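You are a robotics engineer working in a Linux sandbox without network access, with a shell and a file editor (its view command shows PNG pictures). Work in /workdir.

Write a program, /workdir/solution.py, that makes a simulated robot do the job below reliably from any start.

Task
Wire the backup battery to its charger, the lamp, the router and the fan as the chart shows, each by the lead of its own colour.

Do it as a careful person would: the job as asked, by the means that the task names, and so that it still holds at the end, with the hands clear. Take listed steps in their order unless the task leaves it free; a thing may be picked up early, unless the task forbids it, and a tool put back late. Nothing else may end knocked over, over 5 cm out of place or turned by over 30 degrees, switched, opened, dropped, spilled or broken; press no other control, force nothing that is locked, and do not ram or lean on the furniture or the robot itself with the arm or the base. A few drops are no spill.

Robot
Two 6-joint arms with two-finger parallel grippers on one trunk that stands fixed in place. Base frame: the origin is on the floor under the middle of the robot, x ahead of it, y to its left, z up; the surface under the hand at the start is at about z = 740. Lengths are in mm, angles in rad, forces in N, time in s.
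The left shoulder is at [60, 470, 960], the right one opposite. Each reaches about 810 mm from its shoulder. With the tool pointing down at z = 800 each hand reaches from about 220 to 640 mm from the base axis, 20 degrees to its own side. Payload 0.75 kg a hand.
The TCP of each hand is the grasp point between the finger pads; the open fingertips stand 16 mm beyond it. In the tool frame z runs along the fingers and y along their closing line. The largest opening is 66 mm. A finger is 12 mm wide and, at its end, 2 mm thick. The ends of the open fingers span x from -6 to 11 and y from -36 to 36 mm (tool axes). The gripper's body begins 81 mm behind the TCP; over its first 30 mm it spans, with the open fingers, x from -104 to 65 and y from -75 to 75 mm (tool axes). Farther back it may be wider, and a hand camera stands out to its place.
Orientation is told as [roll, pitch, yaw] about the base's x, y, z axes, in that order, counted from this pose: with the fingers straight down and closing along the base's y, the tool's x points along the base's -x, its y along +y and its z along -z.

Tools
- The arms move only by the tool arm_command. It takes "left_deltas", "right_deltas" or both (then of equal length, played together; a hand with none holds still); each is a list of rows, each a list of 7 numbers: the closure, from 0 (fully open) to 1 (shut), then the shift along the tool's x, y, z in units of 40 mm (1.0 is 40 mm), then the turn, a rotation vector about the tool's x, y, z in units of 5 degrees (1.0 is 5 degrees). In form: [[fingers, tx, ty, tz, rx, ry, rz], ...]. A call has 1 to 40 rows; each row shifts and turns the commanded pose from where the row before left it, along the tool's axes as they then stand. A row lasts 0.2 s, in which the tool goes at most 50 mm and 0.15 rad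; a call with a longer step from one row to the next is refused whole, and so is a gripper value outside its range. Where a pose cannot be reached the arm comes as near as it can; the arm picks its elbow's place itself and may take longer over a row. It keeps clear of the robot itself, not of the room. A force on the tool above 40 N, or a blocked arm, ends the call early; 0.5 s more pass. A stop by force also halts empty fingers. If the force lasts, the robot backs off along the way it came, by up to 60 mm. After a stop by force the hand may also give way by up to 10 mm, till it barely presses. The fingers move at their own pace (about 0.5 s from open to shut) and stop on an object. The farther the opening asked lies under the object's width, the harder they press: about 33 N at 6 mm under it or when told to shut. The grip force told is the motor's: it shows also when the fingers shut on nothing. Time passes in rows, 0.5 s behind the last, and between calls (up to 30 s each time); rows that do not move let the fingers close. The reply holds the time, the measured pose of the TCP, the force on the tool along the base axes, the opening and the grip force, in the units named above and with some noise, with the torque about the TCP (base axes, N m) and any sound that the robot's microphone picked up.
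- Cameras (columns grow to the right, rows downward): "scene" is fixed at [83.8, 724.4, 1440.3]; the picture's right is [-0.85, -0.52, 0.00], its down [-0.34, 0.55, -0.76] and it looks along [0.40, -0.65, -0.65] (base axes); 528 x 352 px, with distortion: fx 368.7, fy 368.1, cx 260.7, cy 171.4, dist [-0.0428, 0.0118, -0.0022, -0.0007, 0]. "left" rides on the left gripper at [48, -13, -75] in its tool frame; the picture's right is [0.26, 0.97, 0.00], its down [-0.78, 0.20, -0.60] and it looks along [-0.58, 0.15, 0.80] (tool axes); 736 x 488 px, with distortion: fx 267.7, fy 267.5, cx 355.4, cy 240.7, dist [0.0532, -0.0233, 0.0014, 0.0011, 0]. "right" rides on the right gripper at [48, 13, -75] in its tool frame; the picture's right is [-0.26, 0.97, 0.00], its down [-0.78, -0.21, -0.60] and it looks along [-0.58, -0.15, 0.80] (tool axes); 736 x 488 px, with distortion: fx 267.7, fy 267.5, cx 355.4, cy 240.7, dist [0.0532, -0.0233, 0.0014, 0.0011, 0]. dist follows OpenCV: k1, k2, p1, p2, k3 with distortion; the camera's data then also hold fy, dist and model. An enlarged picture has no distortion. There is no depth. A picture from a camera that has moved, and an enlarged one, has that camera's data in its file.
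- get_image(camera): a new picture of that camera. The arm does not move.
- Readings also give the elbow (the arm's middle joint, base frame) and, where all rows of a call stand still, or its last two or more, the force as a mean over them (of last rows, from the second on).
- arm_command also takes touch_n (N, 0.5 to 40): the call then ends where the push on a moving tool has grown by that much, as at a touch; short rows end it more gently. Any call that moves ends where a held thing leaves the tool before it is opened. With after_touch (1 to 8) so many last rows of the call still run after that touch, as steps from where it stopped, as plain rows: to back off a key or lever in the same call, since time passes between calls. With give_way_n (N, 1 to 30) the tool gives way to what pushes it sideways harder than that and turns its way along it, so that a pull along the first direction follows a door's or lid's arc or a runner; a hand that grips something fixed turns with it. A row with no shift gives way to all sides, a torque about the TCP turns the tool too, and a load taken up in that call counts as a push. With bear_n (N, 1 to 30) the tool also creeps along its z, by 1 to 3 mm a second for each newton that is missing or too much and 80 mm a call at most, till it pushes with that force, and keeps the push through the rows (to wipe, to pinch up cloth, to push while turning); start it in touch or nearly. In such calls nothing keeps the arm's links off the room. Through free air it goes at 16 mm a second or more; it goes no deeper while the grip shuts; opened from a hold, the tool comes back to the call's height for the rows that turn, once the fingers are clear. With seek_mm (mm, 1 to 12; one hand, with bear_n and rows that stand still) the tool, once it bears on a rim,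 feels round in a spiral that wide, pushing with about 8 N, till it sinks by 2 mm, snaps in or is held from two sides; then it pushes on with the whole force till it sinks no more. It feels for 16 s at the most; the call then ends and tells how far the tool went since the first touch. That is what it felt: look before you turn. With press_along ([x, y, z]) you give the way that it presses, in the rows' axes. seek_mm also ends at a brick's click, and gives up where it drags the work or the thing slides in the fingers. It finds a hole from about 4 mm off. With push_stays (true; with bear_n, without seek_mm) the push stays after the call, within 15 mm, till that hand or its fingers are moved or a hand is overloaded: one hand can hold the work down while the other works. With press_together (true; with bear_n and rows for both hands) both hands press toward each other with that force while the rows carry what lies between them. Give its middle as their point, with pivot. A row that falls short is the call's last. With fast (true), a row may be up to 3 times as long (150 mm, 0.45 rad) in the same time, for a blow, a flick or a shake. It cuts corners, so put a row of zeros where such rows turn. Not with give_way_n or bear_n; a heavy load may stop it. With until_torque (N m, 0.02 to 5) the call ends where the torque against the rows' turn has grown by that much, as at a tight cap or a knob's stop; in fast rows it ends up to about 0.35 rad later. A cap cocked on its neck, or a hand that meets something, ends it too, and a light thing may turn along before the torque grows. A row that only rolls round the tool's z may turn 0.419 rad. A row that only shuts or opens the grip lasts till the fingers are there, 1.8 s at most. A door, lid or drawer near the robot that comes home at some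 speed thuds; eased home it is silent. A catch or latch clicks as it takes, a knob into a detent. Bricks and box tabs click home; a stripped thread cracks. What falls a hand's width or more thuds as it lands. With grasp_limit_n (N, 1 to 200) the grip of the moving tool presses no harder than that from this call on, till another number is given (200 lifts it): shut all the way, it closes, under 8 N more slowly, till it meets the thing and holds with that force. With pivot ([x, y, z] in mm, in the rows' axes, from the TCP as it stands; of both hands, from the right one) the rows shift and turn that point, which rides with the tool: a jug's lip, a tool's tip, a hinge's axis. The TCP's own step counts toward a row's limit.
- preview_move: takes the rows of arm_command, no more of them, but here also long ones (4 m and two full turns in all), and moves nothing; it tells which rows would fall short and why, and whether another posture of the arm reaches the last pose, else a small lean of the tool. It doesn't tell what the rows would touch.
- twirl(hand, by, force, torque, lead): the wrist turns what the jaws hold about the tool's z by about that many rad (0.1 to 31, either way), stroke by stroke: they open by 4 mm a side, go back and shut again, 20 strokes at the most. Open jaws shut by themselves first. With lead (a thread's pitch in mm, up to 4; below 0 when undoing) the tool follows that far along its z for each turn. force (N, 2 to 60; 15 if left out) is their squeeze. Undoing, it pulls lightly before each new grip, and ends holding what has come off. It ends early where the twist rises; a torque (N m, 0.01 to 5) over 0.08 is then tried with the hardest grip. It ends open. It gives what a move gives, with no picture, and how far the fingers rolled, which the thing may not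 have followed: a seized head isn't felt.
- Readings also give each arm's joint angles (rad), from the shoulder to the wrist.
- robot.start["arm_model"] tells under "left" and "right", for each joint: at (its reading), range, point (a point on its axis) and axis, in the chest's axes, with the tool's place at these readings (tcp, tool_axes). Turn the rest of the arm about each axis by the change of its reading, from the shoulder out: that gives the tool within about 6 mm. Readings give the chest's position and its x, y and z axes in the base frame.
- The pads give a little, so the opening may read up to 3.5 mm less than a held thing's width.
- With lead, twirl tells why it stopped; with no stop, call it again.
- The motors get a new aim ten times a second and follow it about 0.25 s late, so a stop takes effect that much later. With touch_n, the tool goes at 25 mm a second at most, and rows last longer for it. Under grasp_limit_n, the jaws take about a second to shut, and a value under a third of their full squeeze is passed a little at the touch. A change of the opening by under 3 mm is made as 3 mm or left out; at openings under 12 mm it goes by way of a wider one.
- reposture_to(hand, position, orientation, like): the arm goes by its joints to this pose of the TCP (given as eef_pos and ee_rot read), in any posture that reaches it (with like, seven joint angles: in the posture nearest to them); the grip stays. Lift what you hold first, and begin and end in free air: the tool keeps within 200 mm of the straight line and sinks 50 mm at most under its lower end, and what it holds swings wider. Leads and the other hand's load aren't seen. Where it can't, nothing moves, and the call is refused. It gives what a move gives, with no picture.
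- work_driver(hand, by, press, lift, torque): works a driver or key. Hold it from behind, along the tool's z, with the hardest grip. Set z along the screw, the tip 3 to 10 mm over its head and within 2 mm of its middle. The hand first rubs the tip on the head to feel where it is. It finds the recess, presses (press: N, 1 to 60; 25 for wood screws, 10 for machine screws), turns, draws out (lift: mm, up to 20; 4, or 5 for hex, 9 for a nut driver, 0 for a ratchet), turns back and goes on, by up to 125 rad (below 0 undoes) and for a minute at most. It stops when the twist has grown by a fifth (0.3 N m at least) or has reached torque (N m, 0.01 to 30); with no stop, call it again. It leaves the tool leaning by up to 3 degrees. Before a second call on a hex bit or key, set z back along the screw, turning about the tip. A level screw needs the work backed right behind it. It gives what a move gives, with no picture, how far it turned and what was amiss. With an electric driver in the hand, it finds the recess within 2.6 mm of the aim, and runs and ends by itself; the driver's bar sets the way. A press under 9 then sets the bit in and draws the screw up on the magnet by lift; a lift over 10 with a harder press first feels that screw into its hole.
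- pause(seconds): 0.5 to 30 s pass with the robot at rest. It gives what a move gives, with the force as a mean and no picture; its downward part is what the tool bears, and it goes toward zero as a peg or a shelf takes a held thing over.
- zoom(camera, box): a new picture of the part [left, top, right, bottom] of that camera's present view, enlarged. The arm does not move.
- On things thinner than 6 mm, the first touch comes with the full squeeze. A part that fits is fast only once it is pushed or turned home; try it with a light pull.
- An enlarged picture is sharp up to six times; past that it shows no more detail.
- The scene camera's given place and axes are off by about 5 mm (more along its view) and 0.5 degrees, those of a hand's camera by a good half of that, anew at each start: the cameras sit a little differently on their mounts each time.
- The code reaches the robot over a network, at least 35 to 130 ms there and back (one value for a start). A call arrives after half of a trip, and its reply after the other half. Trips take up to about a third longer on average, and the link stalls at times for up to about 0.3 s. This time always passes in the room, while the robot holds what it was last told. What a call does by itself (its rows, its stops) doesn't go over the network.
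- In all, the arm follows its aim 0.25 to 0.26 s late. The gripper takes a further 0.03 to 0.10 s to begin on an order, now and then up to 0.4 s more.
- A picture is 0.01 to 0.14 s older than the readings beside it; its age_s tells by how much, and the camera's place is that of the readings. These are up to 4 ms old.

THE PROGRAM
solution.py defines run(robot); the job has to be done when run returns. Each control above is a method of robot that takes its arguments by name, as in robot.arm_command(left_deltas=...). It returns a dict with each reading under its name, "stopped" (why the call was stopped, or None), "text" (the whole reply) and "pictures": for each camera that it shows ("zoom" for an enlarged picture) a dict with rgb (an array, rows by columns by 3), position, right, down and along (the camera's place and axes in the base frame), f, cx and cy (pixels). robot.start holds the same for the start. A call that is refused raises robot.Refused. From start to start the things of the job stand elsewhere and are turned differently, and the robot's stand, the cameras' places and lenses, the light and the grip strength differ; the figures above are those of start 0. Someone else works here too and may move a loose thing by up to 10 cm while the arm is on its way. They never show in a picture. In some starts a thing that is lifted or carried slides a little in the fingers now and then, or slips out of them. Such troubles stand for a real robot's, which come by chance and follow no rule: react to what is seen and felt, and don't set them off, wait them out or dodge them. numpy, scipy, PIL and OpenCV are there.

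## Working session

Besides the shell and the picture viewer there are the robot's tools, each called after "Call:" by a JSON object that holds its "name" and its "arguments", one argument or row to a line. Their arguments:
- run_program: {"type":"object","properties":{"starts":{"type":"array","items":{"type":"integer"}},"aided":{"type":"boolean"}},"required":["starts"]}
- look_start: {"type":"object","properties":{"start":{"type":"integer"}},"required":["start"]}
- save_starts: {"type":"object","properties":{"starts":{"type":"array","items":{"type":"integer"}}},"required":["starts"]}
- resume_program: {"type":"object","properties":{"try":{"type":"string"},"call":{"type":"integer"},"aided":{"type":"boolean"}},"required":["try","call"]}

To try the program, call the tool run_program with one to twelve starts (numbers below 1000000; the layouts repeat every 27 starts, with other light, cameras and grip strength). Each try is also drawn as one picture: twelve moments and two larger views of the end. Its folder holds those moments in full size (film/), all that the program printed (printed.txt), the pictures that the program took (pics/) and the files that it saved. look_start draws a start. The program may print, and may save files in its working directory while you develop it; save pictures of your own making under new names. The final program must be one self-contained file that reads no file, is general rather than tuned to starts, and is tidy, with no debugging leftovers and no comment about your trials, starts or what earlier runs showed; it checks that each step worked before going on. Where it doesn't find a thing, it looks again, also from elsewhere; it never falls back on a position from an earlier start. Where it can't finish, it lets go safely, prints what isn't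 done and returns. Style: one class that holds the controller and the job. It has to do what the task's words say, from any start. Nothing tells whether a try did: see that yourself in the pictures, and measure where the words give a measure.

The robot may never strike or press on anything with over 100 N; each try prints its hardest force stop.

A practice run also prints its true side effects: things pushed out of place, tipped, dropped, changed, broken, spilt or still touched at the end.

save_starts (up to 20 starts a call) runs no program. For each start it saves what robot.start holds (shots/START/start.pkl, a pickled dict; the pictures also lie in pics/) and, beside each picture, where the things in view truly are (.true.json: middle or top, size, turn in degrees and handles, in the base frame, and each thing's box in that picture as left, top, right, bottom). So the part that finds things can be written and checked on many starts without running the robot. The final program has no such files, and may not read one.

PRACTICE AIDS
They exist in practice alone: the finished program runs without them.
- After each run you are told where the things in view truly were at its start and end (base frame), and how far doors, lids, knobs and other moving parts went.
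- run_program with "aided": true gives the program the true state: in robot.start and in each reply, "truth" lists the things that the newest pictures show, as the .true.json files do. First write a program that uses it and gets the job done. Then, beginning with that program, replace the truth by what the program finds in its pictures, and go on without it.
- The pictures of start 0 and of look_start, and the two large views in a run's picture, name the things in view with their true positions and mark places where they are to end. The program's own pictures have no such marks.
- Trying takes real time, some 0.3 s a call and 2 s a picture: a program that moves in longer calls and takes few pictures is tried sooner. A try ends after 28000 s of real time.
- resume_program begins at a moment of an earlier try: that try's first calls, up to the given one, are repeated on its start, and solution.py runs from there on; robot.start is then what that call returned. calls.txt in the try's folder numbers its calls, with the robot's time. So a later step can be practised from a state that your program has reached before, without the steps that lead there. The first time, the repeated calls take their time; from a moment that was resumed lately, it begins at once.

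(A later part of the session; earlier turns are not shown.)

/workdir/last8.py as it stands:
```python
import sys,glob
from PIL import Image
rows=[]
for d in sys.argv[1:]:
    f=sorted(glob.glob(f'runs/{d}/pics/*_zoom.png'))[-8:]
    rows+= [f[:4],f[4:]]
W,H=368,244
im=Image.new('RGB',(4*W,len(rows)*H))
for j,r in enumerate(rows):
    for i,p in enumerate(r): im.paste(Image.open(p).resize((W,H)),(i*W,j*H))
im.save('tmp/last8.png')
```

View /workdir/tmp/last8.png

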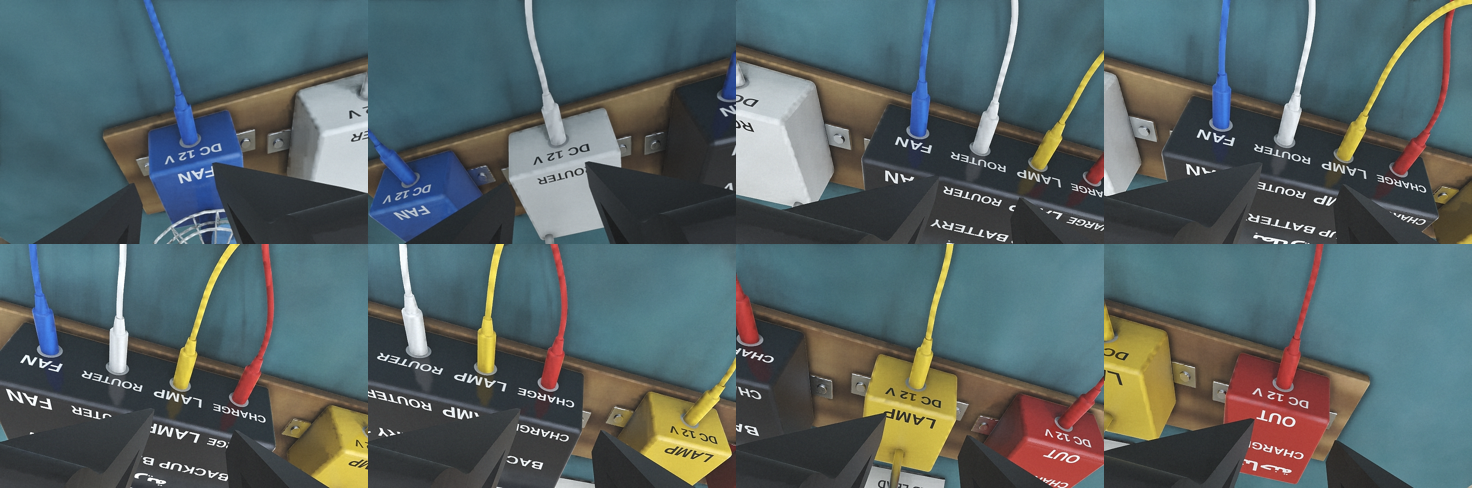

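Call:
{"name": "run_program", "arguments": {
  "starts": [93,94,95,96,97,98,99,100,101,102,103,104]
}}

```text
start 93: the program ran to its end; ended at 713 s after 460 calls; force stops 0; side effects: none; picture: runs/035_start93/film.png
truly, at the start (base frame, mm): red lead middle [280.0, 226.0, 743.0]; red plug middle [366.0, 374.0, 746.0], turned -82.0 degrees; red plug middle [411.0, 67.0, 746.0], turned -82.0 degrees; yellow lead middle [240.0, 265.0, 743.0]; yellow plug middle [359.0, 303.0, 746.0], turned -121.0 degrees; yellow plug middle [261.0, 141.0, 747.0], turned -121.0 degrees; white lead middle [345.0, -87.0, 743.0]; white plug middle [390.0, -205.0, 746.0], turned -110.0 degrees; white plug middle [455.0, -26.0, 746.0], turned -110.0 degrees; blue lead middle [318.0, -137.0, 742.0]; blue plug middle [445.0, -282.0, 746.0], turned -85.0 degrees; blue plug middle [421.0, 26.0, 746.0], turned -85.0 degrees
truly, at the end (base frame, mm): red lead middle [364.0, 329.0, 756.0]; red plug middle [464.0, 453.0, 782.0], turned -85.0 degrees; red plug middle [488.0, 182.0, 782.0], turned -85.0 degrees; yellow lead middle [402.0, 214.0, 768.0]; yellow plug middle [476.0, 314.0, 782.0], turned -85.0 degrees; white lead middle [423.0, -21.0, 767.0]; white plug middle [513.0, -107.0, 781.0], turned -85.0 degrees; white plug middle [497.0, 79.0, 782.0], turned -85.0 degrees; blue lead middle [393.0, -122.0, 754.0]; blue plug middle [525.0, -244.0, 781.0], turned -85.0 degrees; blue plug middle [501.0, 27.0, 781.0], turned -85.0 degrees
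All four leads are plugged in.

start 94: the program ran to its end; ended at 709 s after 456 calls; force stops 2, the hardest at 40 N; side effects: none; picture: runs/035_start94/film.png
truly, at the start (base frame, mm): red lead middle [292.0, 230.0, 743.0]; red plug middle [397.0, 392.0, 746.0], turned -86.0 degrees; red plug middle [418.0, 83.0, 747.0], turned -86.0 degrees; yellow lead middle [365.0, 141.0, 743.0]; yellow plug middle [374.0, 267.0, 746.0], turned -53.0 degrees; yellow plug middle [488.0, 115.0, 746.0], turned -53.0 degrees; white lead middle [413.0, -268.0, 744.0]; white plug middle [503.0, -359.0, 746.0], turned -89.0 degrees; white plug middle [489.0, -169.0, 746.0], turned -87.0 degrees; blue lead middle [302.0, -179.0, 741.0]; blue plug middle [477.0, -260.0, 746.0], turned -63.0 degrees; blue plug middle [330.0, 11.0, 746.0], turned -62.0 degrees
truly, at the end (base frame, mm): red lead middle [394.0, 198.0, 755.0]; red plug middle [499.0, 345.0, 781.0], turned -84.0 degrees; red plug middle [529.0, 75.0, 781.0], turned -84.0 degrees; yellow lead middle [446.0, 107.0, 762.0]; yellow plug middle [515.0, 206.0, 782.0], turned -84.0 degrees; yellow plug middle [535.0, 23.0, 781.0], turned -84.0 degrees; white lead middle [471.0, -129.0, 765.0]; white plug middle [562.0, -213.0, 781.0], turned -83.0 degrees; white plug middle [541.0, -29.0, 782.0], turned -83.0 degrees; blue lead middle [442.0, -227.0, 755.0]; blue plug middle [578.0, -350.0, 781.0], turned -83.0 degrees; blue plug middle [547.0, -80.0, 782.0], turned -84.0 degrees
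All four leads are plugged in.

start 95: the program ran to its end; ended at 723 s after 463 calls; force stops 0; side effects: none; picture: runs/035_start95/film.png
truly, at the start (base frame, mm): red lead middle [347.0, 218.0, 743.0]; red plug middle [471.0, 362.0, 746.0], turned -92.0 degrees; red plug middle [451.0, 58.0, 746.0], turned -94.0 degrees; yellow lead middle [348.0, 224.0, 744.0]; yellow plug middle [451.0, 289.0, 746.0], turned -108.0 degrees; yellow plug middle [405.0, 106.0, 746.0], turned -112.0 degrees; white lead middle [306.0, -191.0, 743.0]; white plug middle [360.0, -304.0, 746.0], turned -106.0 degrees; white plug middle [411.0, -121.0, 746.0], turned -106.0 degrees; blue lead middle [287.0, -152.0, 743.0]; blue plug middle [452.0, -275.0, 746.0], turned -75.0 degrees; blue plug middle [372.0, 24.0, 746.0], turned -75.0 degrees
truly, at the end (base frame, mm): red lead middle [405.0, 202.0, 756.0]; red plug middle [501.0, 352.0, 782.0], turned -90.0 degrees; red plug middle [502.0, 80.0, 782.0], turned -89.0 degrees; yellow lead middle [422.0, 124.0, 763.0]; yellow plug middle [502.0, 212.0, 782.0], turned -90.0 degrees; yellow plug middle [502.0, 28.0, 781.0], turned -90.0 degrees; white lead middle [422.0, -116.0, 767.0]; white plug middle [504.0, -210.0, 782.0], turned -90.0 degrees; white plug middle [503.0, -24.0, 782.0], turned -90.0 degrees; blue lead middle [373.0, -209.0, 757.0]; blue plug middle [505.0, -348.0, 782.0], turned -90.0 degrees; blue plug middle [503.0, -75.0, 782.0], turned -90.0 degrees
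All four leads are plugged in.

start 96: the program ran to its end; ended at 758 s after 495 calls; force stops 0; side effects: none; picture: runs/035_start96/film.png
truly, at the start (base frame, mm): red lead middle [300.0, 181.0, 743.0]; red plug middle [445.0, 335.0, 746.0], turned -85.0 degrees; red plug middle [394.0, 34.0, 746.0], turned -87.0 degrees; yellow lead middle [280.0, 79.0, 743.0]; yellow plug middle [351.0, 181.0, 746.0], turned -85.0 degrees; yellow plug middle [373.0, -8.0, 746.0], turned -86.0 degrees; white lead middle [341.0, -241.0, 743.0]; white plug middle [413.0, -345.0, 746.0], turned -97.0 degrees; white plug middle [432.0, -157.0, 746.0], turned -99.0 degrees; blue lead middle [331.0, -274.0, 742.0]; blue plug middle [449.0, -430.0, 746.0], turned -95.0 degrees; blue plug middle [448.0, -120.0, 746.0], turned -90.0 degrees
truly, at the end (base frame, mm): red lead middle [371.0, 182.0, 756.0]; red plug middle [493.0, 316.0, 782.0], turned -91.0 degrees; red plug middle [489.0, 44.0, 782.0], turned -91.0 degrees; yellow lead middle [409.0, 87.0, 764.0]; yellow plug middle [491.0, 176.0, 782.0], turned -91.0 degrees; yellow plug middle [488.0, -8.0, 781.0], turned -90.0 degrees; white lead middle [404.0, -152.0, 767.0]; white plug middle [484.0, -246.0, 782.0], turned -91.0 degrees; white plug middle [487.0, -60.0, 782.0], turned -91.0 degrees; blue lead middle [365.0, -243.0, 755.0]; blue plug middle [482.0, -384.0, 782.0], turned -91.0 degrees; blue plug middle [486.0, -112.0, 781.0], turned -91.0 degrees
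All four leads are plugged in.

start 97: the program ran to its end; ended at 839 s after 524 calls; force stops 0; side effects: none; picture: runs/035_start97/film.png
truly, at the start (base frame, mm): red lead middle [252.0, 213.0, 742.0]; red plug middle [358.0, 376.0, 746.0], turned -85.0 degrees; red plug middle [378.0, 67.0, 746.0], turned -83.0 degrees; yellow lead middle [234.0, 149.0, 744.0]; yellow plug middle [354.0, 189.0, 746.0], turned -121.0 degrees; yellow plug middle [256.0, 25.0, 746.0], turned -121.0 degrees; white lead middle [319.0, -85.0, 743.0]; white plug middle [361.0, -204.0, 746.0], turned -112.0 degrees; white plug middle [431.0, -27.0, 746.0], turned -112.0 degrees; blue lead middle [283.0, -267.0, 743.0]; blue plug middle [406.0, -415.0, 746.0], turned -87.0 degrees; blue plug middle [390.0, -107.0, 746.0], turned -87.0 degrees
truly, at the end (base frame, mm): red lead middle [368.0, 221.0, 755.0]; red plug middle [489.0, 354.0, 782.0], turned -91.0 degrees; red plug middle [486.0, 82.0, 782.0], turned -91.0 degrees; yellow lead middle [407.0, 119.0, 769.0]; yellow plug middle [487.0, 214.0, 782.0], turned -91.0 degrees; yellow plug middle [485.0, 30.0, 782.0], turned -91.0 degrees; white lead middle [403.0, -113.0, 763.0]; white plug middle [483.0, -208.0, 781.0], turned -91.0 degrees; white plug middle [484.0, -22.0, 781.0], turned -91.0 degrees; blue lead middle [362.0, -208.0, 755.0]; blue plug middle [481.0, -346.0, 781.0], turned -91.0 degrees; blue plug middle [484.0, -74.0, 782.0], turned -91.0 degrees
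All four leads are plugged in.

start 98: the program ran to its end; ended at 679 s after 411 calls; force stops 0; side effects: none; picture: runs/035_start98/film.png
truly, at the start (base frame, mm): red lead middle [349.0, 321.0, 742.0]; red plug middle [479.0, 464.0, 746.0], turned -96.0 degrees; red plug middle [447.0, 155.0, 746.0], turned -96.0 degrees; yellow lead middle [363.0, 324.0, 743.0]; yellow plug middle [456.0, 410.0, 746.0], turned -96.0 degrees; yellow plug middle [435.0, 221.0, 746.0], turned -96.0 degrees; white lead middle [380.0, -144.0, 743.0]; white plug middle [486.0, -212.0, 746.0], turned -74.0 degrees; white plug middle [433.0, -30.0, 746.0], turned -74.0 degrees; blue lead middle [299.0, -79.0, 742.0]; blue plug middle [387.0, -251.0, 746.0], turned -100.0 degrees; blue plug middle [439.0, 54.0, 746.0], turned -100.0 degrees
truly, at the end (base frame, mm): red lead middle [428.0, 292.0, 754.0]; red plug middle [543.0, 435.0, 781.0], turned -89.0 degrees; red plug middle [549.0, 163.0, 782.0], turned -88.0 degrees; yellow lead middle [466.0, 203.0, 768.0]; yellow plug middle [546.0, 295.0, 782.0], turned -89.0 degrees; yellow plug middle [550.0, 111.0, 782.0], turned -89.0 degrees; white lead middle [471.0, -37.0, 765.0]; white plug middle [556.0, -127.0, 782.0], turned -88.0 degrees; white plug middle [551.0, 59.0, 781.0], turned -89.0 degrees; blue lead middle [434.0, -135.0, 755.0]; blue plug middle [558.0, -265.0, 781.0], turned -89.0 degrees; blue plug middle [552.0, 7.0, 781.0], turned -89.0 degrees
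All four leads are plugged in.

start 99: the program ran to its end; ended at 689 s after 431 calls; force stops 0; side effects: none; picture: runs/035_start99/film.png
truly, at the start (base frame, mm): red lead middle [292.0, 203.0, 742.0]; red plug middle [387.0, 371.0, 746.0], turned -83.0 degrees; red plug middle [427.0, 64.0, 746.0], turned -83.0 degrees; yellow lead middle [386.0, 267.0, 743.0]; yellow plug middle [503.0, 314.0, 746.0], turned -117.0 degrees; yellow plug middle [416.0, 145.0, 746.0], turned -117.0 degrees; white lead middle [345.0, -245.0, 743.0]; white plug middle [448.0, -317.0, 746.0], turned -76.0 degrees; white plug middle [403.0, -133.0, 746.0], turned -76.0 degrees; blue lead middle [268.0, -147.0, 742.0]; blue plug middle [323.0, -332.0, 746.0], turned -110.0 degrees; blue plug middle [430.0, -41.0, 746.0], turned -110.0 degrees
truly, at the end (base frame, mm): red lead middle [415.0, 223.0, 755.0]; red plug middle [541.0, 353.0, 782.0], turned -93.0 degrees; red plug middle [524.0, 82.0, 781.0], turned -93.0 degrees; yellow lead middle [443.0, 126.0, 770.0]; yellow plug middle [532.0, 214.0, 782.0], turned -94.0 degrees; yellow plug middle [521.0, 30.0, 782.0], turned -94.0 degrees; white lead middle [431.0, -109.0, 765.0]; white plug middle [506.0, -208.0, 782.0], turned -94.0 degrees; white plug middle [517.0, -22.0, 782.0], turned -93.0 degrees; blue lead middle [385.0, -205.0, 756.0]; blue plug middle [497.0, -345.0, 782.0], turned -94.0 degrees; blue plug middle [514.0, -74.0, 782.0], turned -93.0 degrees
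All four leads are plugged in.

start 100: the program ran to its end; ended at 663 s after 410 calls; force stops 1, the hardest at 40 N; side effects: none; picture: runs/035_start100/film.png
truly, at the start (base frame, mm): red lead middle [304.0, 164.0, 742.0]; red plug middle [447.0, 292.0, 746.0], turned -103.0 degrees; red plug middle [391.0, -12.0, 746.0], turned -105.0 degrees; yellow lead middle [322.0, 170.0, 744.0]; yellow plug middle [351.0, 293.0, 747.0], turned -61.0 degrees; yellow plug middle [439.0, 128.0, 746.0], turned -61.0 degrees; white lead middle [360.0, -190.0, 745.0]; white plug middle [411.0, -301.0, 747.0], turned -107.0 degrees; white plug middle [469.0, -136.0, 746.0], turned -112.0 degrees; blue lead middle [368.0, -240.0, 742.0]; blue plug middle [494.0, -388.0, 746.0], turned -86.0 degrees; blue plug middle [473.0, -79.0, 746.0], turned -85.0 degrees
truly, at the end (base frame, mm): red lead middle [394.0, 212.0, 754.0]; red plug middle [504.0, 362.0, 782.0], turned -86.0 degrees; red plug middle [522.0, 90.0, 781.0], turned -86.0 degrees; yellow lead middle [438.0, 126.0, 768.0]; yellow plug middle [513.0, 222.0, 782.0], turned -87.0 degrees; yellow plug middle [525.0, 39.0, 782.0], turned -87.0 degrees; white lead middle [453.0, -111.0, 768.0]; white plug middle [541.0, -199.0, 782.0], turned -86.0 degrees; white plug middle [529.0, -13.0, 782.0], turned -86.0 degrees; blue lead middle [419.0, -204.0, 754.0]; blue plug middle [549.0, -337.0, 782.0], turned -86.0 degrees; blue plug middle [532.0, -65.0, 781.0], turned -86.0 degrees
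All four leads are plugged in.

start 101: the program ran to its end; ended at 679 s after 445 calls; force stops 0; side effects: none; picture: runs/035_start101/film.png
truly, at the start (base frame, mm): red lead middle [272.0, 326.0, 743.0]; red plug middle [354.0, 501.0, 746.0], turned -78.0 degrees; red plug middle [416.0, 198.0, 747.0], turned -79.0 degrees; yellow lead middle [367.0, 228.0, 743.0]; yellow plug middle [460.0, 312.0, 746.0], turned -97.0 degrees; yellow plug middle [438.0, 124.0, 746.0], turned -97.0 degrees; white lead middle [345.0, -105.0, 744.0]; white plug middle [446.0, -174.0, 746.0], turned -74.0 degrees; white plug middle [408.0, -6.0, 747.0], turned -85.0 degrees; blue lead middle [341.0, -77.0, 743.0]; blue plug middle [432.0, -252.0, 746.0], turned -106.0 degrees; blue plug middle [480.0, 53.0, 746.0], turned -98.0 degrees; wiring chart middle [776.0, 263.0, 873.0], turned -89.0 degrees
truly, at the end (base frame, mm): red lead middle [375.0, 316.0, 756.0]; red plug middle [476.0, 467.0, 782.0], turned -83.0 degrees; red plug middle [509.0, 197.0, 782.0], turned -83.0 degrees; yellow lead middle [423.0, 228.0, 765.0]; yellow plug middle [493.0, 328.0, 782.0], turned -83.0 degrees; yellow plug middle [515.0, 145.0, 782.0], turned -83.0 degrees; white lead middle [452.0, -8.0, 764.0]; white plug middle [543.0, -91.0, 781.0], turned -83.0 degrees; white plug middle [521.0, 94.0, 782.0], turned -84.0 degrees; blue lead middle [424.0, -106.0, 755.0]; blue plug middle [560.0, -228.0, 781.0], turned -83.0 degrees; blue plug middle [527.0, 42.0, 782.0], turned -84.0 degrees
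All four leads are plugged in.

start 102: the program ran to its end; ended at 680 s after 436 calls; force stops 0; side effects: none; picture: runs/035_start102/film.png
truly, at the start (base frame, mm): red lead middle [242.0, 109.0, 742.0]; red plug middle [365.0, 258.0, 746.0], turned -93.0 degrees; red plug middle [348.0, -52.0, 746.0], turned -93.0 degrees; yellow lead middle [304.0, 158.0, 743.0]; yellow plug middle [426.0, 192.0, 746.0], turned -124.0 degrees; yellow plug middle [320.0, 33.0, 746.0], turned -124.0 degrees; white lead middle [297.0, -253.0, 744.0]; white plug middle [390.0, -339.0, 746.0], turned -86.0 degrees; white plug middle [371.0, -164.0, 747.0], turned -95.0 degrees; blue lead middle [324.0, -256.0, 743.0]; blue plug middle [429.0, -416.0, 746.0], turned -95.0 degrees; blue plug middle [448.0, -108.0, 746.0], turned -93.0 degrees
truly, at the end (base frame, mm): red lead middle [398.0, 204.0, 759.0]; red plug middle [499.0, 338.0, 782.0], turned -92.0 degrees; red plug middle [489.0, 66.0, 782.0], turned -92.0 degrees; yellow lead middle [409.0, 111.0, 765.0]; yellow plug middle [493.0, 198.0, 781.0], turned -93.0 degrees; yellow plug middle [487.0, 14.0, 782.0], turned -92.0 degrees; white lead middle [401.0, -130.0, 765.0]; white plug middle [478.0, -224.0, 782.0], turned -92.0 degrees; white plug middle [485.0, -38.0, 782.0], turned -92.0 degrees; blue lead middle [357.0, -221.0, 756.0]; blue plug middle [473.0, -362.0, 783.0], turned -92.0 degrees; blue plug middle [483.0, -90.0, 782.0], turned -92.0 degrees
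All four leads are plugged in.

start 103: the program ran to its end; ended at 677 s after 428 calls; force stops 1, the hardest at 40 N; side effects: none; picture: runs/035_start103/film.png
truly, at the start (base frame, mm): red lead middle [306.0, 292.0, 742.0]; red plug middle [437.0, 435.0, 746.0], turned -95.0 degrees; red plug middle [407.0, 127.0, 746.0], turned -95.0 degrees; yellow lead middle [307.0, 284.0, 743.0]; yellow plug middle [410.0, 356.0, 746.0], turned -105.0 degrees; yellow plug middle [362.0, 172.0, 746.0], turned -104.0 degrees; white lead middle [343.0, -154.0, 743.0]; white plug middle [380.0, -274.0, 746.0], turned -114.0 degrees; white plug middle [458.0, -101.0, 746.0], turned -114.0 degrees; blue lead middle [291.0, -173.0, 742.0]; blue plug middle [418.0, -318.0, 746.0], turned -85.0 degrees; blue plug middle [393.0, -9.0, 746.0], turned -85.0 degrees
truly, at the end (base frame, mm): red lead middle [384.0, 265.0, 755.0]; red plug middle [494.0, 409.0, 782.0], turned -87.0 degrees; red plug middle [509.0, 137.0, 782.0], turned -87.0 degrees; yellow lead middle [425.0, 172.0, 768.0]; yellow plug middle [502.0, 269.0, 782.0], turned -87.0 degrees; yellow plug middle [512.0, 85.0, 782.0], turned -87.0 degrees; white lead middle [439.0, -65.0, 767.0]; white plug middle [526.0, -153.0, 782.0], turned -87.0 degrees; white plug middle [515.0, 33.0, 782.0], turned -87.0 degrees; blue lead middle [405.0, -163.0, 756.0]; blue plug middle [518.0, -18.0, 782.0], turned -87.0 degrees
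All four leads are plugged in.

start 104: the program ran to its end; ended at 734 s after 451 calls; force stops 0; side effects: none; picture: runs/035_start104/film.png
truly, at the start (base frame, mm): red lead middle [329.0, 109.0, 744.0]; red plug middle [476.0, 219.0, 746.0], turned -110.0 degrees; red plug middle [400.0, -80.0, 747.0], turned -113.0 degrees; yellow lead middle [392.0, 216.0, 743.0]; yellow plug middle [501.0, 281.0, 746.0], turned -108.0 degrees; yellow plug middle [442.0, 100.0, 746.0], turned -108.0 degrees; white lead middle [368.0, -245.0, 744.0]; white plug middle [413.0, -362.0, 746.0], turned -110.0 degrees; white plug middle [478.0, -183.0, 746.0], turned -109.0 degrees; blue lead middle [361.0, -170.0, 742.0]; blue plug middle [479.0, -325.0, 746.0], turned -93.0 degrees; blue plug middle [476.0, -15.0, 746.0], turned -90.0 degrees
truly, at the end (base frame, mm): red lead middle [434.0, 125.0, 754.0]; red plug middle [535.0, 288.0, 782.0], turned -91.0 degrees; red plug middle [528.0, 16.0, 782.0], turned -91.0 degrees; yellow lead middle [449.0, 63.0, 762.0]; yellow plug middle [531.0, 148.0, 782.0], turned -92.0 degrees; yellow plug middle [527.0, -36.0, 781.0], turned -92.0 degrees; white lead middle [441.0, -178.0, 767.0]; white plug middle [521.0, -274.0, 782.0], turned -91.0 degrees; white plug middle [525.0, -88.0, 782.0], turned -92.0 degrees; blue lead middle [407.0, -257.0, 753.0]; blue plug middle [517.0, -412.0, 782.0], turned -91.0 degrees; blue plug middle [524.0, -139.0, 781.0], turned -92.0 degrees
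All four leads are plugged in.
```

```bash
cd /workdir && python last8.py 035_start93 035_start103
```

```text
(no output)
```

View /workdir/tmp/last8.png

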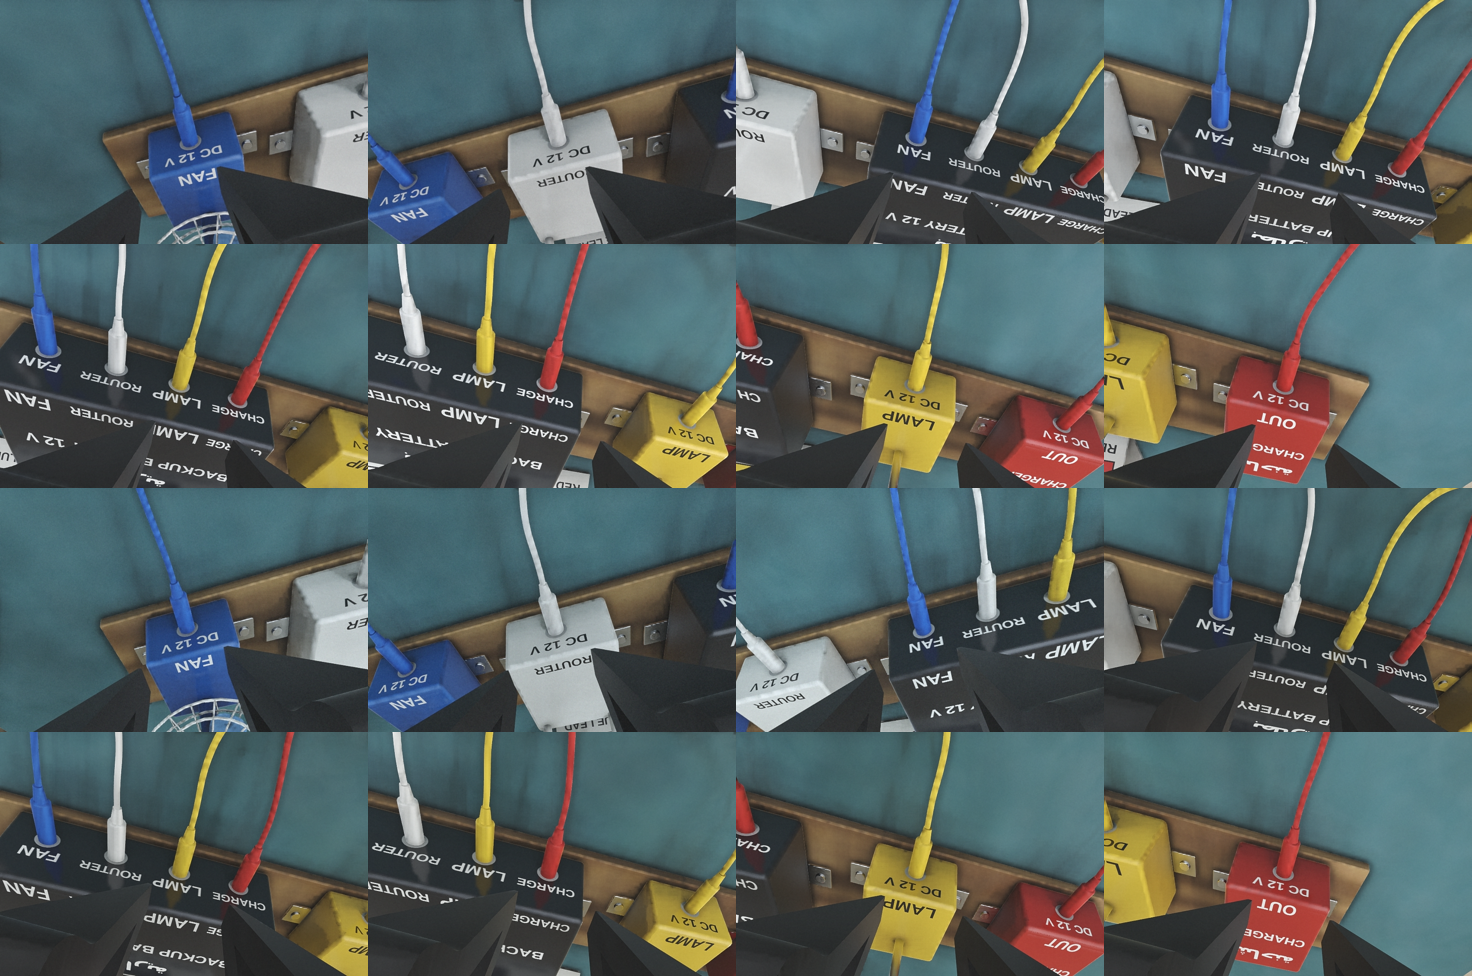

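Call:
{"name": "run_program", "arguments": {
  "starts": [105,106,107,270000,270003,270007,270009,270010,270012,270014,270016,270023]
}}

```text
start 105: the program ran to its end; ended at 664 s after 424 calls; force stops 0; side effects: none; picture: runs/036_start105/film.png
truly, at the start (base frame, mm): red lead middle [259.0, 172.0, 742.0]; red plug middle [328.0, 352.0, 746.0], turned -74.0 degrees; red plug middle [412.0, 54.0, 746.0], turned -74.0 degrees; yellow lead middle [314.0, 250.0, 743.0]; yellow plug middle [419.0, 319.0, 746.0], turned -105.0 degrees; yellow plug middle [368.0, 136.0, 746.0], turned -105.0 degrees; white lead middle [267.0, -170.0, 743.0]; white plug middle [320.0, -288.0, 746.0], turned -111.0 degrees; white plug middle [368.0, -115.0, 746.0], turned -116.0 degrees; blue lead middle [262.0, -181.0, 742.0]; blue plug middle [330.0, -366.0, 746.0], turned -112.0 degrees; blue plug middle [416.0, -69.0, 746.0], turned -103.0 degrees
truly, at the end (base frame, mm): red lead middle [385.0, 227.0, 755.0]; red plug middle [516.0, 349.0, 782.0], turned -96.0 degrees; red plug middle [486.0, 78.0, 782.0], turned -96.0 degrees; yellow lead middle [408.0, 126.0, 767.0]; yellow plug middle [501.0, 209.0, 781.0], turned -97.0 degrees; yellow plug middle [481.0, 27.0, 782.0], turned -96.0 degrees; white lead middle [383.0, -108.0, 767.0]; white plug middle [454.0, -210.0, 782.0], turned -96.0 degrees; white plug middle [475.0, -25.0, 782.0], turned -96.0 degrees; blue lead middle [335.0, -194.0, 754.0]; blue plug middle [439.0, -347.0, 782.0], turned -96.0 degrees; blue plug middle [469.0, -76.0, 781.0], turned -97.0 degrees
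All four leads are plugged in.

start 106: the program ran to its end; ended at 744 s after 463 calls; force stops 2, the hardest at 40 N; side effects: none; picture: runs/036_start106/film.png
truly, at the start (base frame, mm): red lead middle [314.0, 173.0, 742.0]; red plug middle [451.0, 309.0, 746.0], turned -98.0 degrees; red plug middle [405.0, 3.0, 746.0], turned -98.0 degrees; yellow lead middle [432.0, 191.0, 743.0]; yellow plug middle [530.0, 270.0, 746.0], turned -100.0 degrees; yellow plug middle [496.0, 83.0, 746.0], turned -100.0 degrees; white lead middle [323.0, -228.0, 743.0]; white plug middle [440.0, -275.0, 746.0], turned -63.0 degrees; white plug middle [353.0, -106.0, 746.0], turned -63.0 degrees; blue lead middle [311.0, -222.0, 742.0]; blue plug middle [442.0, -364.0, 746.0], turned -84.0 degrees; blue plug middle [410.0, -56.0, 746.0], turned -84.0 degrees
truly, at the end (base frame, mm): red lead middle [435.0, 144.0, 755.0]; red plug middle [567.0, 273.0, 782.0], turned -95.0 degrees; red plug middle [543.0, 2.0, 781.0], turned -95.0 degrees; yellow lead middle [463.0, 46.0, 770.0]; yellow plug middle [555.0, 133.0, 782.0], turned -96.0 degrees; yellow plug middle [539.0, -50.0, 782.0], turned -95.0 degrees; white lead middle [445.0, -186.0, 765.0]; white plug middle [518.0, -287.0, 782.0], turned -95.0 degrees; white plug middle [534.0, -101.0, 782.0], turned -95.0 degrees; blue lead middle [398.0, -277.0, 756.0]; blue plug middle [506.0, -424.0, 782.0], turned -95.0 degrees; blue plug middle [530.0, -153.0, 782.0], turned -95.0 degrees
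All four leads are plugged in.

start 107: the program ran to its end; ended at 786 s after 504 calls; force stops 0; side effects: none; picture: runs/036_start107/film.png
truly, at the start (base frame, mm): red lead middle [308.0, 280.0, 742.0]; red plug middle [473.0, 380.0, 746.0], turned -112.0 degrees; red plug middle [357.0, 93.0, 746.0], turned -112.0 degrees; yellow lead middle [384.0, 209.0, 743.0]; yellow plug middle [452.0, 315.0, 746.0], turned -81.0 degrees; yellow plug middle [480.0, 127.0, 746.0], turned -81.0 degrees; white lead middle [338.0, -290.0, 743.0]; white plug middle [451.0, -344.0, 746.0], turned -66.0 degrees; white plug middle [375.0, -170.0, 746.0], turned -66.0 degrees; blue lead middle [319.0, -273.0, 742.0]; blue plug middle [424.0, -435.0, 746.0], turned -94.0 degrees; blue plug middle [444.0, -126.0, 746.0], turned -94.0 degrees
truly, at the end (base frame, mm): red lead middle [404.0, 207.0, 755.0]; red plug middle [531.0, 339.0, 782.0], turned -93.0 degrees; red plug middle [518.0, 67.0, 781.0], turned -93.0 degrees; yellow lead middle [441.0, 112.0, 763.0]; yellow plug middle [525.0, 199.0, 782.0], turned -93.0 degrees; yellow plug middle [516.0, 15.0, 782.0], turned -93.0 degrees; white lead middle [428.0, -121.0, 770.0]; white plug middle [505.0, -222.0, 781.0], turned -93.0 degrees; white plug middle [513.0, -36.0, 782.0], turned -93.0 degrees; blue lead middle [385.0, -223.0, 756.0]; blue plug middle [498.0, -360.0, 782.0], turned -93.0 degrees; blue plug middle [511.0, -89.0, 782.0], turned -92.0 degrees
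The white lead: another lead is caught in the fingers.
All four leads are plugged in.

start 270000: the program ran to its end; ended at 690 s after 432 calls; force stops 0; side effects: none; picture: runs/036_start270000/film.png
truly, at the start (base frame, mm): red lead middle [292.0, 312.0, 742.0]; red plug middle [421.0, 456.0, 746.0], turned -95.0 degrees; red plug middle [393.0, 147.0, 746.0], turned -95.0 degrees; yellow lead middle [353.0, 338.0, 743.0]; yellow plug middle [464.0, 399.0, 746.0], turned -110.0 degrees; yellow plug middle [398.0, 220.0, 746.0], turned -110.0 degrees; white lead middle [362.0, -144.0, 743.0]; white plug middle [417.0, -257.0, 746.0], turned -105.0 degrees; white plug middle [467.0, -74.0, 746.0], turned -105.0 degrees; blue lead middle [345.0, -153.0, 742.0]; blue plug middle [492.0, -280.0, 746.0], turned -77.0 degrees; blue plug middle [425.0, 23.0, 746.0], turned -78.0 degrees
truly, at the end (base frame, mm): red lead middle [412.0, 294.0, 756.0]; red plug middle [525.0, 435.0, 782.0], turned -88.0 degrees; red plug middle [533.0, 163.0, 782.0], turned -88.0 degrees; yellow lead middle [449.0, 199.0, 771.0]; yellow plug middle [529.0, 295.0, 782.0], turned -89.0 degrees; yellow plug middle [535.0, 111.0, 782.0], turned -88.0 degrees; white lead middle [457.0, -37.0, 766.0]; white plug middle [542.0, -127.0, 782.0], turned -88.0 degrees; white plug middle [536.0, 59.0, 782.0], turned -89.0 degrees; blue lead middle [421.0, -137.0, 756.0]; blue plug middle [538.0, 7.0, 782.0], turned -88.0 degrees
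All four leads are plugged in.

start 270003: the program ran to its end; ended at 703 s after 460 calls; force stops 0; side effects: none; picture: runs/036_start270003/film.png
truly, at the start (base frame, mm): red lead middle [306.0, 176.0, 743.0]; red plug middle [414.0, 347.0, 746.0], turned -84.0 degrees; red plug middle [448.0, 39.0, 746.0], turned -84.0 degrees; yellow lead middle [261.0, 145.0, 743.0]; yellow plug middle [366.0, 216.0, 746.0], turned -105.0 degrees; yellow plug middle [316.0, 32.0, 746.0], turned -105.0 degrees; white lead middle [273.0, -83.0, 744.0]; white plug middle [306.0, -203.0, 746.0], turned -114.0 degrees; white plug middle [391.0, -31.0, 746.0], turned -113.0 degrees; blue lead middle [250.0, -234.0, 742.0]; blue plug middle [379.0, -393.0, 746.0], turned -96.0 degrees; blue plug middle [362.0, -86.0, 746.0], turned -87.0 degrees
truly, at the end (base frame, mm): red lead middle [400.0, 209.0, 757.0]; red plug middle [517.0, 324.0, 782.0], turned -97.0 degrees; red plug middle [488.0, 53.0, 781.0], turned -95.0 degrees; yellow lead middle [412.0, 107.0, 765.0]; yellow plug middle [503.0, 185.0, 782.0], turned -97.0 degrees; yellow plug middle [483.0, 2.0, 782.0], turned -96.0 degrees; white lead middle [386.0, -134.0, 766.0]; white plug middle [457.0, -235.0, 781.0], turned -95.0 degrees; white plug middle [477.0, -50.0, 782.0], turned -96.0 degrees; blue lead middle [336.0, -227.0, 756.0]; blue plug middle [442.0, -372.0, 782.0], turned -96.0 degrees; blue plug middle [472.0, -102.0, 782.0], turned -96.0 degrees
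All four leads are plugged in.

start 270007: the program ran to its end; ended at 741 s after 467 calls; force stops 0; side effects: none; picture: runs/036_start270007/film.png
truly, at the start (base frame, mm): red lead middle [221.0, 100.0, 726.0]; red plug middle [338.0, 248.0, 746.0], turned -92.0 degrees; red plug middle [328.0, -55.0, 746.0], turned -92.0 degrees; yellow lead middle [334.0, 105.0, 743.0]; yellow plug middle [427.0, 190.0, 746.0], turned -97.0 degrees; yellow plug middle [406.0, 2.0, 746.0], turned -96.0 degrees; white lead middle [309.0, -283.0, 743.0]; white plug middle [379.0, -388.0, 746.0], turned -97.0 degrees; white plug middle [403.0, -199.0, 746.0], turned -97.0 degrees; blue lead middle [301.0, -289.0, 742.0]; blue plug middle [397.0, -456.0, 746.0], turned -97.0 degrees; blue plug middle [434.0, -149.0, 746.0], turned -97.0 degrees
truly, at the end (base frame, mm): red lead middle [387.0, 126.0, 756.0]; red plug middle [513.0, 252.0, 782.0], turned -94.0 degrees; red plug middle [495.0, -19.0, 782.0], turned -94.0 degrees; yellow lead middle [414.0, 20.0, 766.0]; yellow plug middle [503.0, 112.0, 781.0], turned -95.0 degrees; yellow plug middle [491.0, -71.0, 781.0], turned -95.0 degrees; white lead middle [399.0, -212.0, 769.0]; white plug middle [475.0, -309.0, 782.0], turned -94.0 degrees; white plug middle [487.0, -123.0, 782.0], turned -93.0 degrees; blue lead middle [356.0, -299.0, 756.0]; blue plug middle [466.0, -447.0, 782.0], turned -94.0 degrees; blue plug middle [484.0, -175.0, 782.0], turned -94.0 degrees
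All four leads are plugged in.

start 270009: the program ran to its end; ended at 721 s after 465 calls; force stops 0; side effects: none; picture: runs/036_start270009/film.png
truly, at the start (base frame, mm): red lead middle [351.0, -1.0, 742.0]; red plug middle [457.0, 162.0, 746.0], turned -80.0 degrees; red plug middle [481.0, -144.0, 746.0], turned -91.0 degrees; yellow lead middle [358.0, 49.0, 743.0]; yellow plug middle [451.0, 126.0, 746.0], turned -102.0 degrees; yellow plug middle [429.0, -57.0, 746.0], turned -100.0 degrees; white lead middle [387.0, -294.0, 743.0]; white plug middle [445.0, -406.0, 746.0], turned -104.0 degrees; white plug middle [490.0, -221.0, 746.0], turned -104.0 degrees; blue lead middle [330.0, -359.0, 742.0]; blue plug middle [473.0, -490.0, 746.0], turned -79.0 degrees; blue plug middle [415.0, -185.0, 746.0], turned -79.0 degrees
truly, at the end (base frame, mm): red lead middle [427.0, 104.0, 755.0]; red plug middle [553.0, 235.0, 782.0], turned -93.0 degrees; red plug middle [538.0, -37.0, 782.0], turned -93.0 degrees; yellow lead middle [457.0, 6.0, 767.0]; yellow plug middle [545.0, 95.0, 782.0], turned -94.0 degrees; yellow plug middle [535.0, -89.0, 782.0], turned -93.0 degrees; white lead middle [445.0, -230.0, 765.0]; white plug middle [520.0, -327.0, 781.0], turned -93.0 degrees; white plug middle [532.0, -141.0, 782.0], turned -93.0 degrees; blue lead middle [400.0, -325.0, 756.0]; blue plug middle [513.0, -464.0, 782.0], turned -93.0 degrees; blue plug middle [528.0, -193.0, 782.0], turned -93.0 degrees
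All four leads are plugged in.

start 270010: the program ran to its end; ended at 723 s after 463 calls; force stops 1, the hardest at 40 N; side effects: none; picture: runs/036_start270010/film.png
truly, at the start (base frame, mm): red lead middle [341.0, 249.0, 742.0]; red plug middle [450.0, 410.0, 746.0], turned -87.0 degrees; red plug middle [464.0, 100.0, 746.0], turned -85.0 degrees; yellow lead middle [297.0, 167.0, 744.0]; yellow plug middle [414.0, 200.0, 746.0], turned -127.0 degrees; yellow plug middle [314.0, 38.0, 746.0], turned -126.0 degrees; white lead middle [282.0, -187.0, 743.0]; white plug middle [353.0, -290.0, 746.0], turned -96.0 degrees; white plug middle [375.0, -102.0, 746.0], turned -97.0 degrees; blue lead middle [263.0, -181.0, 742.0]; blue plug middle [355.0, -351.0, 746.0], turned -98.0 degrees; blue plug middle [400.0, -44.0, 746.0], turned -98.0 degrees
truly, at the end (base frame, mm): red lead middle [404.0, 233.0, 754.0]; red plug middle [537.0, 358.0, 782.0], turned -96.0 degrees; red plug middle [510.0, 87.0, 782.0], turned -96.0 degrees; yellow lead middle [433.0, 135.0, 768.0]; yellow plug middle [523.0, 219.0, 782.0], turned -95.0 degrees; yellow plug middle [505.0, 36.0, 782.0], turned -95.0 degrees; white lead middle [409.0, -100.0, 766.0]; white plug middle [481.0, -201.0, 782.0], turned -96.0 degrees; white plug middle [499.0, -16.0, 782.0], turned -95.0 degrees; blue lead middle [361.0, -194.0, 756.0]; blue plug middle [468.0, -338.0, 782.0], turned -96.0 degrees; blue plug middle [495.0, -68.0, 782.0], turned -96.0 degrees
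All four leads are plugged in.

start 270012: the program ran to its end; ended at 752 s after 483 calls; force stops 0; side effects: none; picture: runs/036_start270012/film.png
truly, at the start (base frame, mm): red lead middle [280.0, 226.0, 743.0]; red plug middle [366.0, 374.0, 746.0], turned -82.0 degrees; red plug middle [411.0, 67.0, 746.0], turned -82.0 degrees; yellow lead middle [240.0, 265.0, 743.0]; yellow plug middle [359.0, 303.0, 746.0], turned -121.0 degrees; yellow plug middle [261.0, 141.0, 747.0], turned -121.0 degrees; white lead middle [345.0, -87.0, 743.0]; white plug middle [390.0, -205.0, 746.0], turned -110.0 degrees; white plug middle [455.0, -26.0, 746.0], turned -110.0 degrees; blue lead middle [318.0, -137.0, 742.0]; blue plug middle [445.0, -282.0, 746.0], turned -85.0 degrees; blue plug middle [421.0, 26.0, 746.0], turned -85.0 degrees
truly, at the end (base frame, mm): red lead middle [364.0, 329.0, 756.0]; red plug middle [464.0, 453.0, 782.0], turned -85.0 degrees; yellow lead middle [402.0, 214.0, 768.0]; yellow plug middle [476.0, 314.0, 782.0], turned -86.0 degrees; yellow plug middle [492.0, 130.0, 782.0], turned -84.0 degrees; white lead middle [423.0, -22.0, 768.0]; white plug middle [513.0, -107.0, 782.0], turned -85.0 degrees; white plug middle [497.0, 79.0, 782.0], turned -85.0 degrees; blue lead middle [393.0, -122.0, 754.0]; blue plug middle [524.0, -244.0, 781.0], turned -85.0 degrees; blue plug middle [501.0, 27.0, 782.0], turned -85.0 degrees
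All four leads are plugged in.

start 270014: the program ran to its end; ended at 747 s after 457 calls; force stops 0; side effects: none; picture: runs/036_start270014/film.png
truly, at the start (base frame, mm): red lead middle [347.0, 218.0, 743.0]; red plug middle [471.0, 362.0, 746.0], turned -92.0 degrees; red plug middle [451.0, 58.0, 746.0], turned -94.0 degrees; yellow lead middle [348.0, 224.0, 744.0]; yellow plug middle [451.0, 289.0, 746.0], turned -108.0 degrees; yellow plug middle [405.0, 106.0, 746.0], turned -112.0 degrees; white lead middle [306.0, -191.0, 743.0]; white plug middle [360.0, -304.0, 746.0], turned -106.0 degrees; white plug middle [411.0, -121.0, 746.0], turned -106.0 degrees; blue lead middle [287.0, -152.0, 743.0]; blue plug middle [452.0, -275.0, 746.0], turned -75.0 degrees; blue plug middle [372.0, 24.0, 746.0], turned -75.0 degrees
truly, at the end (base frame, mm): red lead middle [405.0, 202.0, 756.0]; red plug middle [501.0, 352.0, 782.0], turned -90.0 degrees; red plug middle [502.0, 80.0, 782.0], turned -89.0 degrees; yellow lead middle [422.0, 124.0, 763.0]; yellow plug middle [502.0, 213.0, 782.0], turned -90.0 degrees; yellow plug middle [503.0, 28.0, 782.0], turned -90.0 degrees; white lead middle [422.0, -116.0, 765.0]; white plug middle [504.0, -210.0, 782.0], turned -90.0 degrees; white plug middle [503.0, -24.0, 782.0], turned -89.0 degrees; blue lead middle [373.0, -209.0, 756.0]; blue plug middle [505.0, -348.0, 782.0], turned -90.0 degrees; blue plug middle [503.0, -75.0, 781.0], turned -90.0 degrees
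All four leads are plugged in.

start 270016: the program ran to its end; ended at 901 s after 570 calls; force stops 0; side effects: none; picture: runs/036_start270016/film.png
truly, at the start (base frame, mm): red lead middle [252.0, 213.0, 742.0]; red plug middle [358.0, 376.0, 746.0], turned -85.0 degrees; red plug middle [378.0, 67.0, 746.0], turned -83.0 degrees; yellow lead middle [234.0, 149.0, 744.0]; yellow plug middle [354.0, 189.0, 746.0], turned -121.0 degrees; yellow plug middle [256.0, 25.0, 746.0], turned -121.0 degrees; white lead middle [319.0, -85.0, 743.0]; white plug middle [361.0, -204.0, 746.0], turned -112.0 degrees; white plug middle [431.0, -27.0, 746.0], turned -112.0 degrees; blue lead middle [283.0, -267.0, 743.0]; blue plug middle [406.0, -415.0, 746.0], turned -87.0 degrees; blue plug middle [390.0, -107.0, 746.0], turned -87.0 degrees
truly, at the end (base frame, mm): red lead middle [368.0, 219.0, 756.0]; red plug middle [489.0, 354.0, 782.0], turned -91.0 degrees; red plug middle [486.0, 82.0, 782.0], turned -91.0 degrees; yellow lead middle [402.0, 127.0, 769.0]; yellow plug middle [487.0, 214.0, 782.0], turned -91.0 degrees; yellow plug middle [485.0, 30.0, 782.0], turned -90.0 degrees; white lead middle [404.0, -101.0, 762.0]; white plug middle [482.0, -207.0, 782.0], turned -94.0 degrees; white plug middle [484.0, -22.0, 781.0], turned -91.0 degrees; blue lead middle [364.0, -212.0, 755.0]; blue plug middle [481.0, -346.0, 782.0], turned -90.0 degrees; blue plug middle [484.0, -74.0, 782.0], turned -91.0 degrees
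The yellow lead: no loose plug is to be seen.
All four leads are plugged in.

start 270023: the program ran to its end; ended at 775 s after 472 calls; force stops 0; side effects: none; picture: runs/036_start270023/film.png
truly, at the start (base frame, mm): red lead middle [329.0, 109.0, 744.0]; red plug middle [476.0, 219.0, 746.0], turned -110.0 degrees; red plug middle [400.0, -80.0, 747.0], turned -113.0 degrees; yellow lead middle [392.0, 216.0, 743.0]; yellow plug middle [501.0, 281.0, 746.0], turned -108.0 degrees; yellow plug middle [442.0, 100.0, 746.0], turned -108.0 degrees; white lead middle [368.0, -245.0, 744.0]; white plug middle [413.0, -362.0, 746.0], turned -110.0 degrees; white plug middle [478.0, -183.0, 746.0], turned -109.0 degrees; blue lead middle [361.0, -170.0, 742.0]; blue plug middle [479.0, -325.0, 746.0], turned -93.0 degrees; blue plug middle [476.0, -15.0, 746.0], turned -90.0 degrees
truly, at the end (base frame, mm): red lead middle [434.0, 124.0, 755.0]; red plug middle [535.0, 288.0, 782.0], turned -91.0 degrees; red plug middle [528.0, 16.0, 782.0], turned -91.0 degrees; yellow lead middle [449.0, 63.0, 761.0]; yellow plug middle [531.0, 148.0, 782.0], turned -92.0 degrees; yellow plug middle [527.0, -36.0, 782.0], turned -92.0 degrees; white lead middle [441.0, -179.0, 767.0]; white plug middle [521.0, -274.0, 782.0], turned -91.0 degrees; white plug middle [525.0, -88.0, 782.0], turned -92.0 degrees; blue lead middle [405.0, -258.0, 753.0]; blue plug middle [517.0, -412.0, 782.0], turned -91.0 degrees; blue plug middle [524.0, -139.0, 781.0], turned -92.0 degrees
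All four leads are plugged in.
```

```bash
cd /workdir; python last8.py 036_start270016 && cp tmp/last8.png tmp/l16.png; ls runs/036_start270016/pics | grep png | tr '\n' ' '
```

```text
000_left.png 000_right.png 000_scene.png 005_right.png 008_right.png 010_right.png 015_right.png 018_right.png 023_right.png 026_right.png 031_right.png 035_left.png 038_left.png 040_left.png 043_left.png 045_left.png 050_left.png 055_left.png 058_left.png 060_left.png 063_left.png 065_left.png 068_left.png 070_left.png 073_left.png 077_right.png 079_right.png 081_right.png 084_right.png 087_right.png 089_right.png 092_right.png 096_left.png 100_left.png 111_zoom.png 113_zoom.png 115_zoom.png 145_left.png 151_left.png 161_zoom.png 164_zoom.png 166_zoom.png 196_left.png 198_left.png 200_left.png 202_left.png 204_left.png 207_left.png 210_right.png 212_right.png 214_right.png 217_right.png 219_right.png 221_right.png 224_zoom.png 226_zoom.png 229_zoom.png 231_zoom.png 233_zoom.png 235_zoom.png 241_left.png 252_zoom.png 254_zoom.png 256_zoom.png 286_left.png 288_left.png 290_left.png 293_right.png 296_right.png 298_right.png 301_left.png 303_left.png 305_left.png 308_right.png 311_right.png 313_right.png 316_zoom.png 318_zoom.png 320_zoom.png 324_right.png 329_right.png 341_zoom.png 343_zoom.png 345_zoom.png 372_right.png 376_right.png 386_zoom.png 388_zoom.png 390_zoom.png 415_right.png 421_right.png 432_zoom.png 434_zoom.png 436_zoom.png 463_right.png 466_right.png 476_zoom.png 478_zoom.png 480_zoom.png 504_zoom.png 506_zoom.png 508_zoom.png 510_zoom.png 514_zoom.png 516_zoom.png 518_zoom.png 522_left.png 524_left.png 526_left.png 529_right.png 531_right.png 535_right.png 545_zoom.png 553_left.png 556_left.png 558_left.png 561_right.png 565_left.png 576_zoom.png 579_zoom.png 581_zoom.png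 608_zoom.png 611_zoom.png 613_zoom.png 615_zoom.png 618_zoom.png 620_zoom.png 622_zoom.png 624_zoom.png 
```

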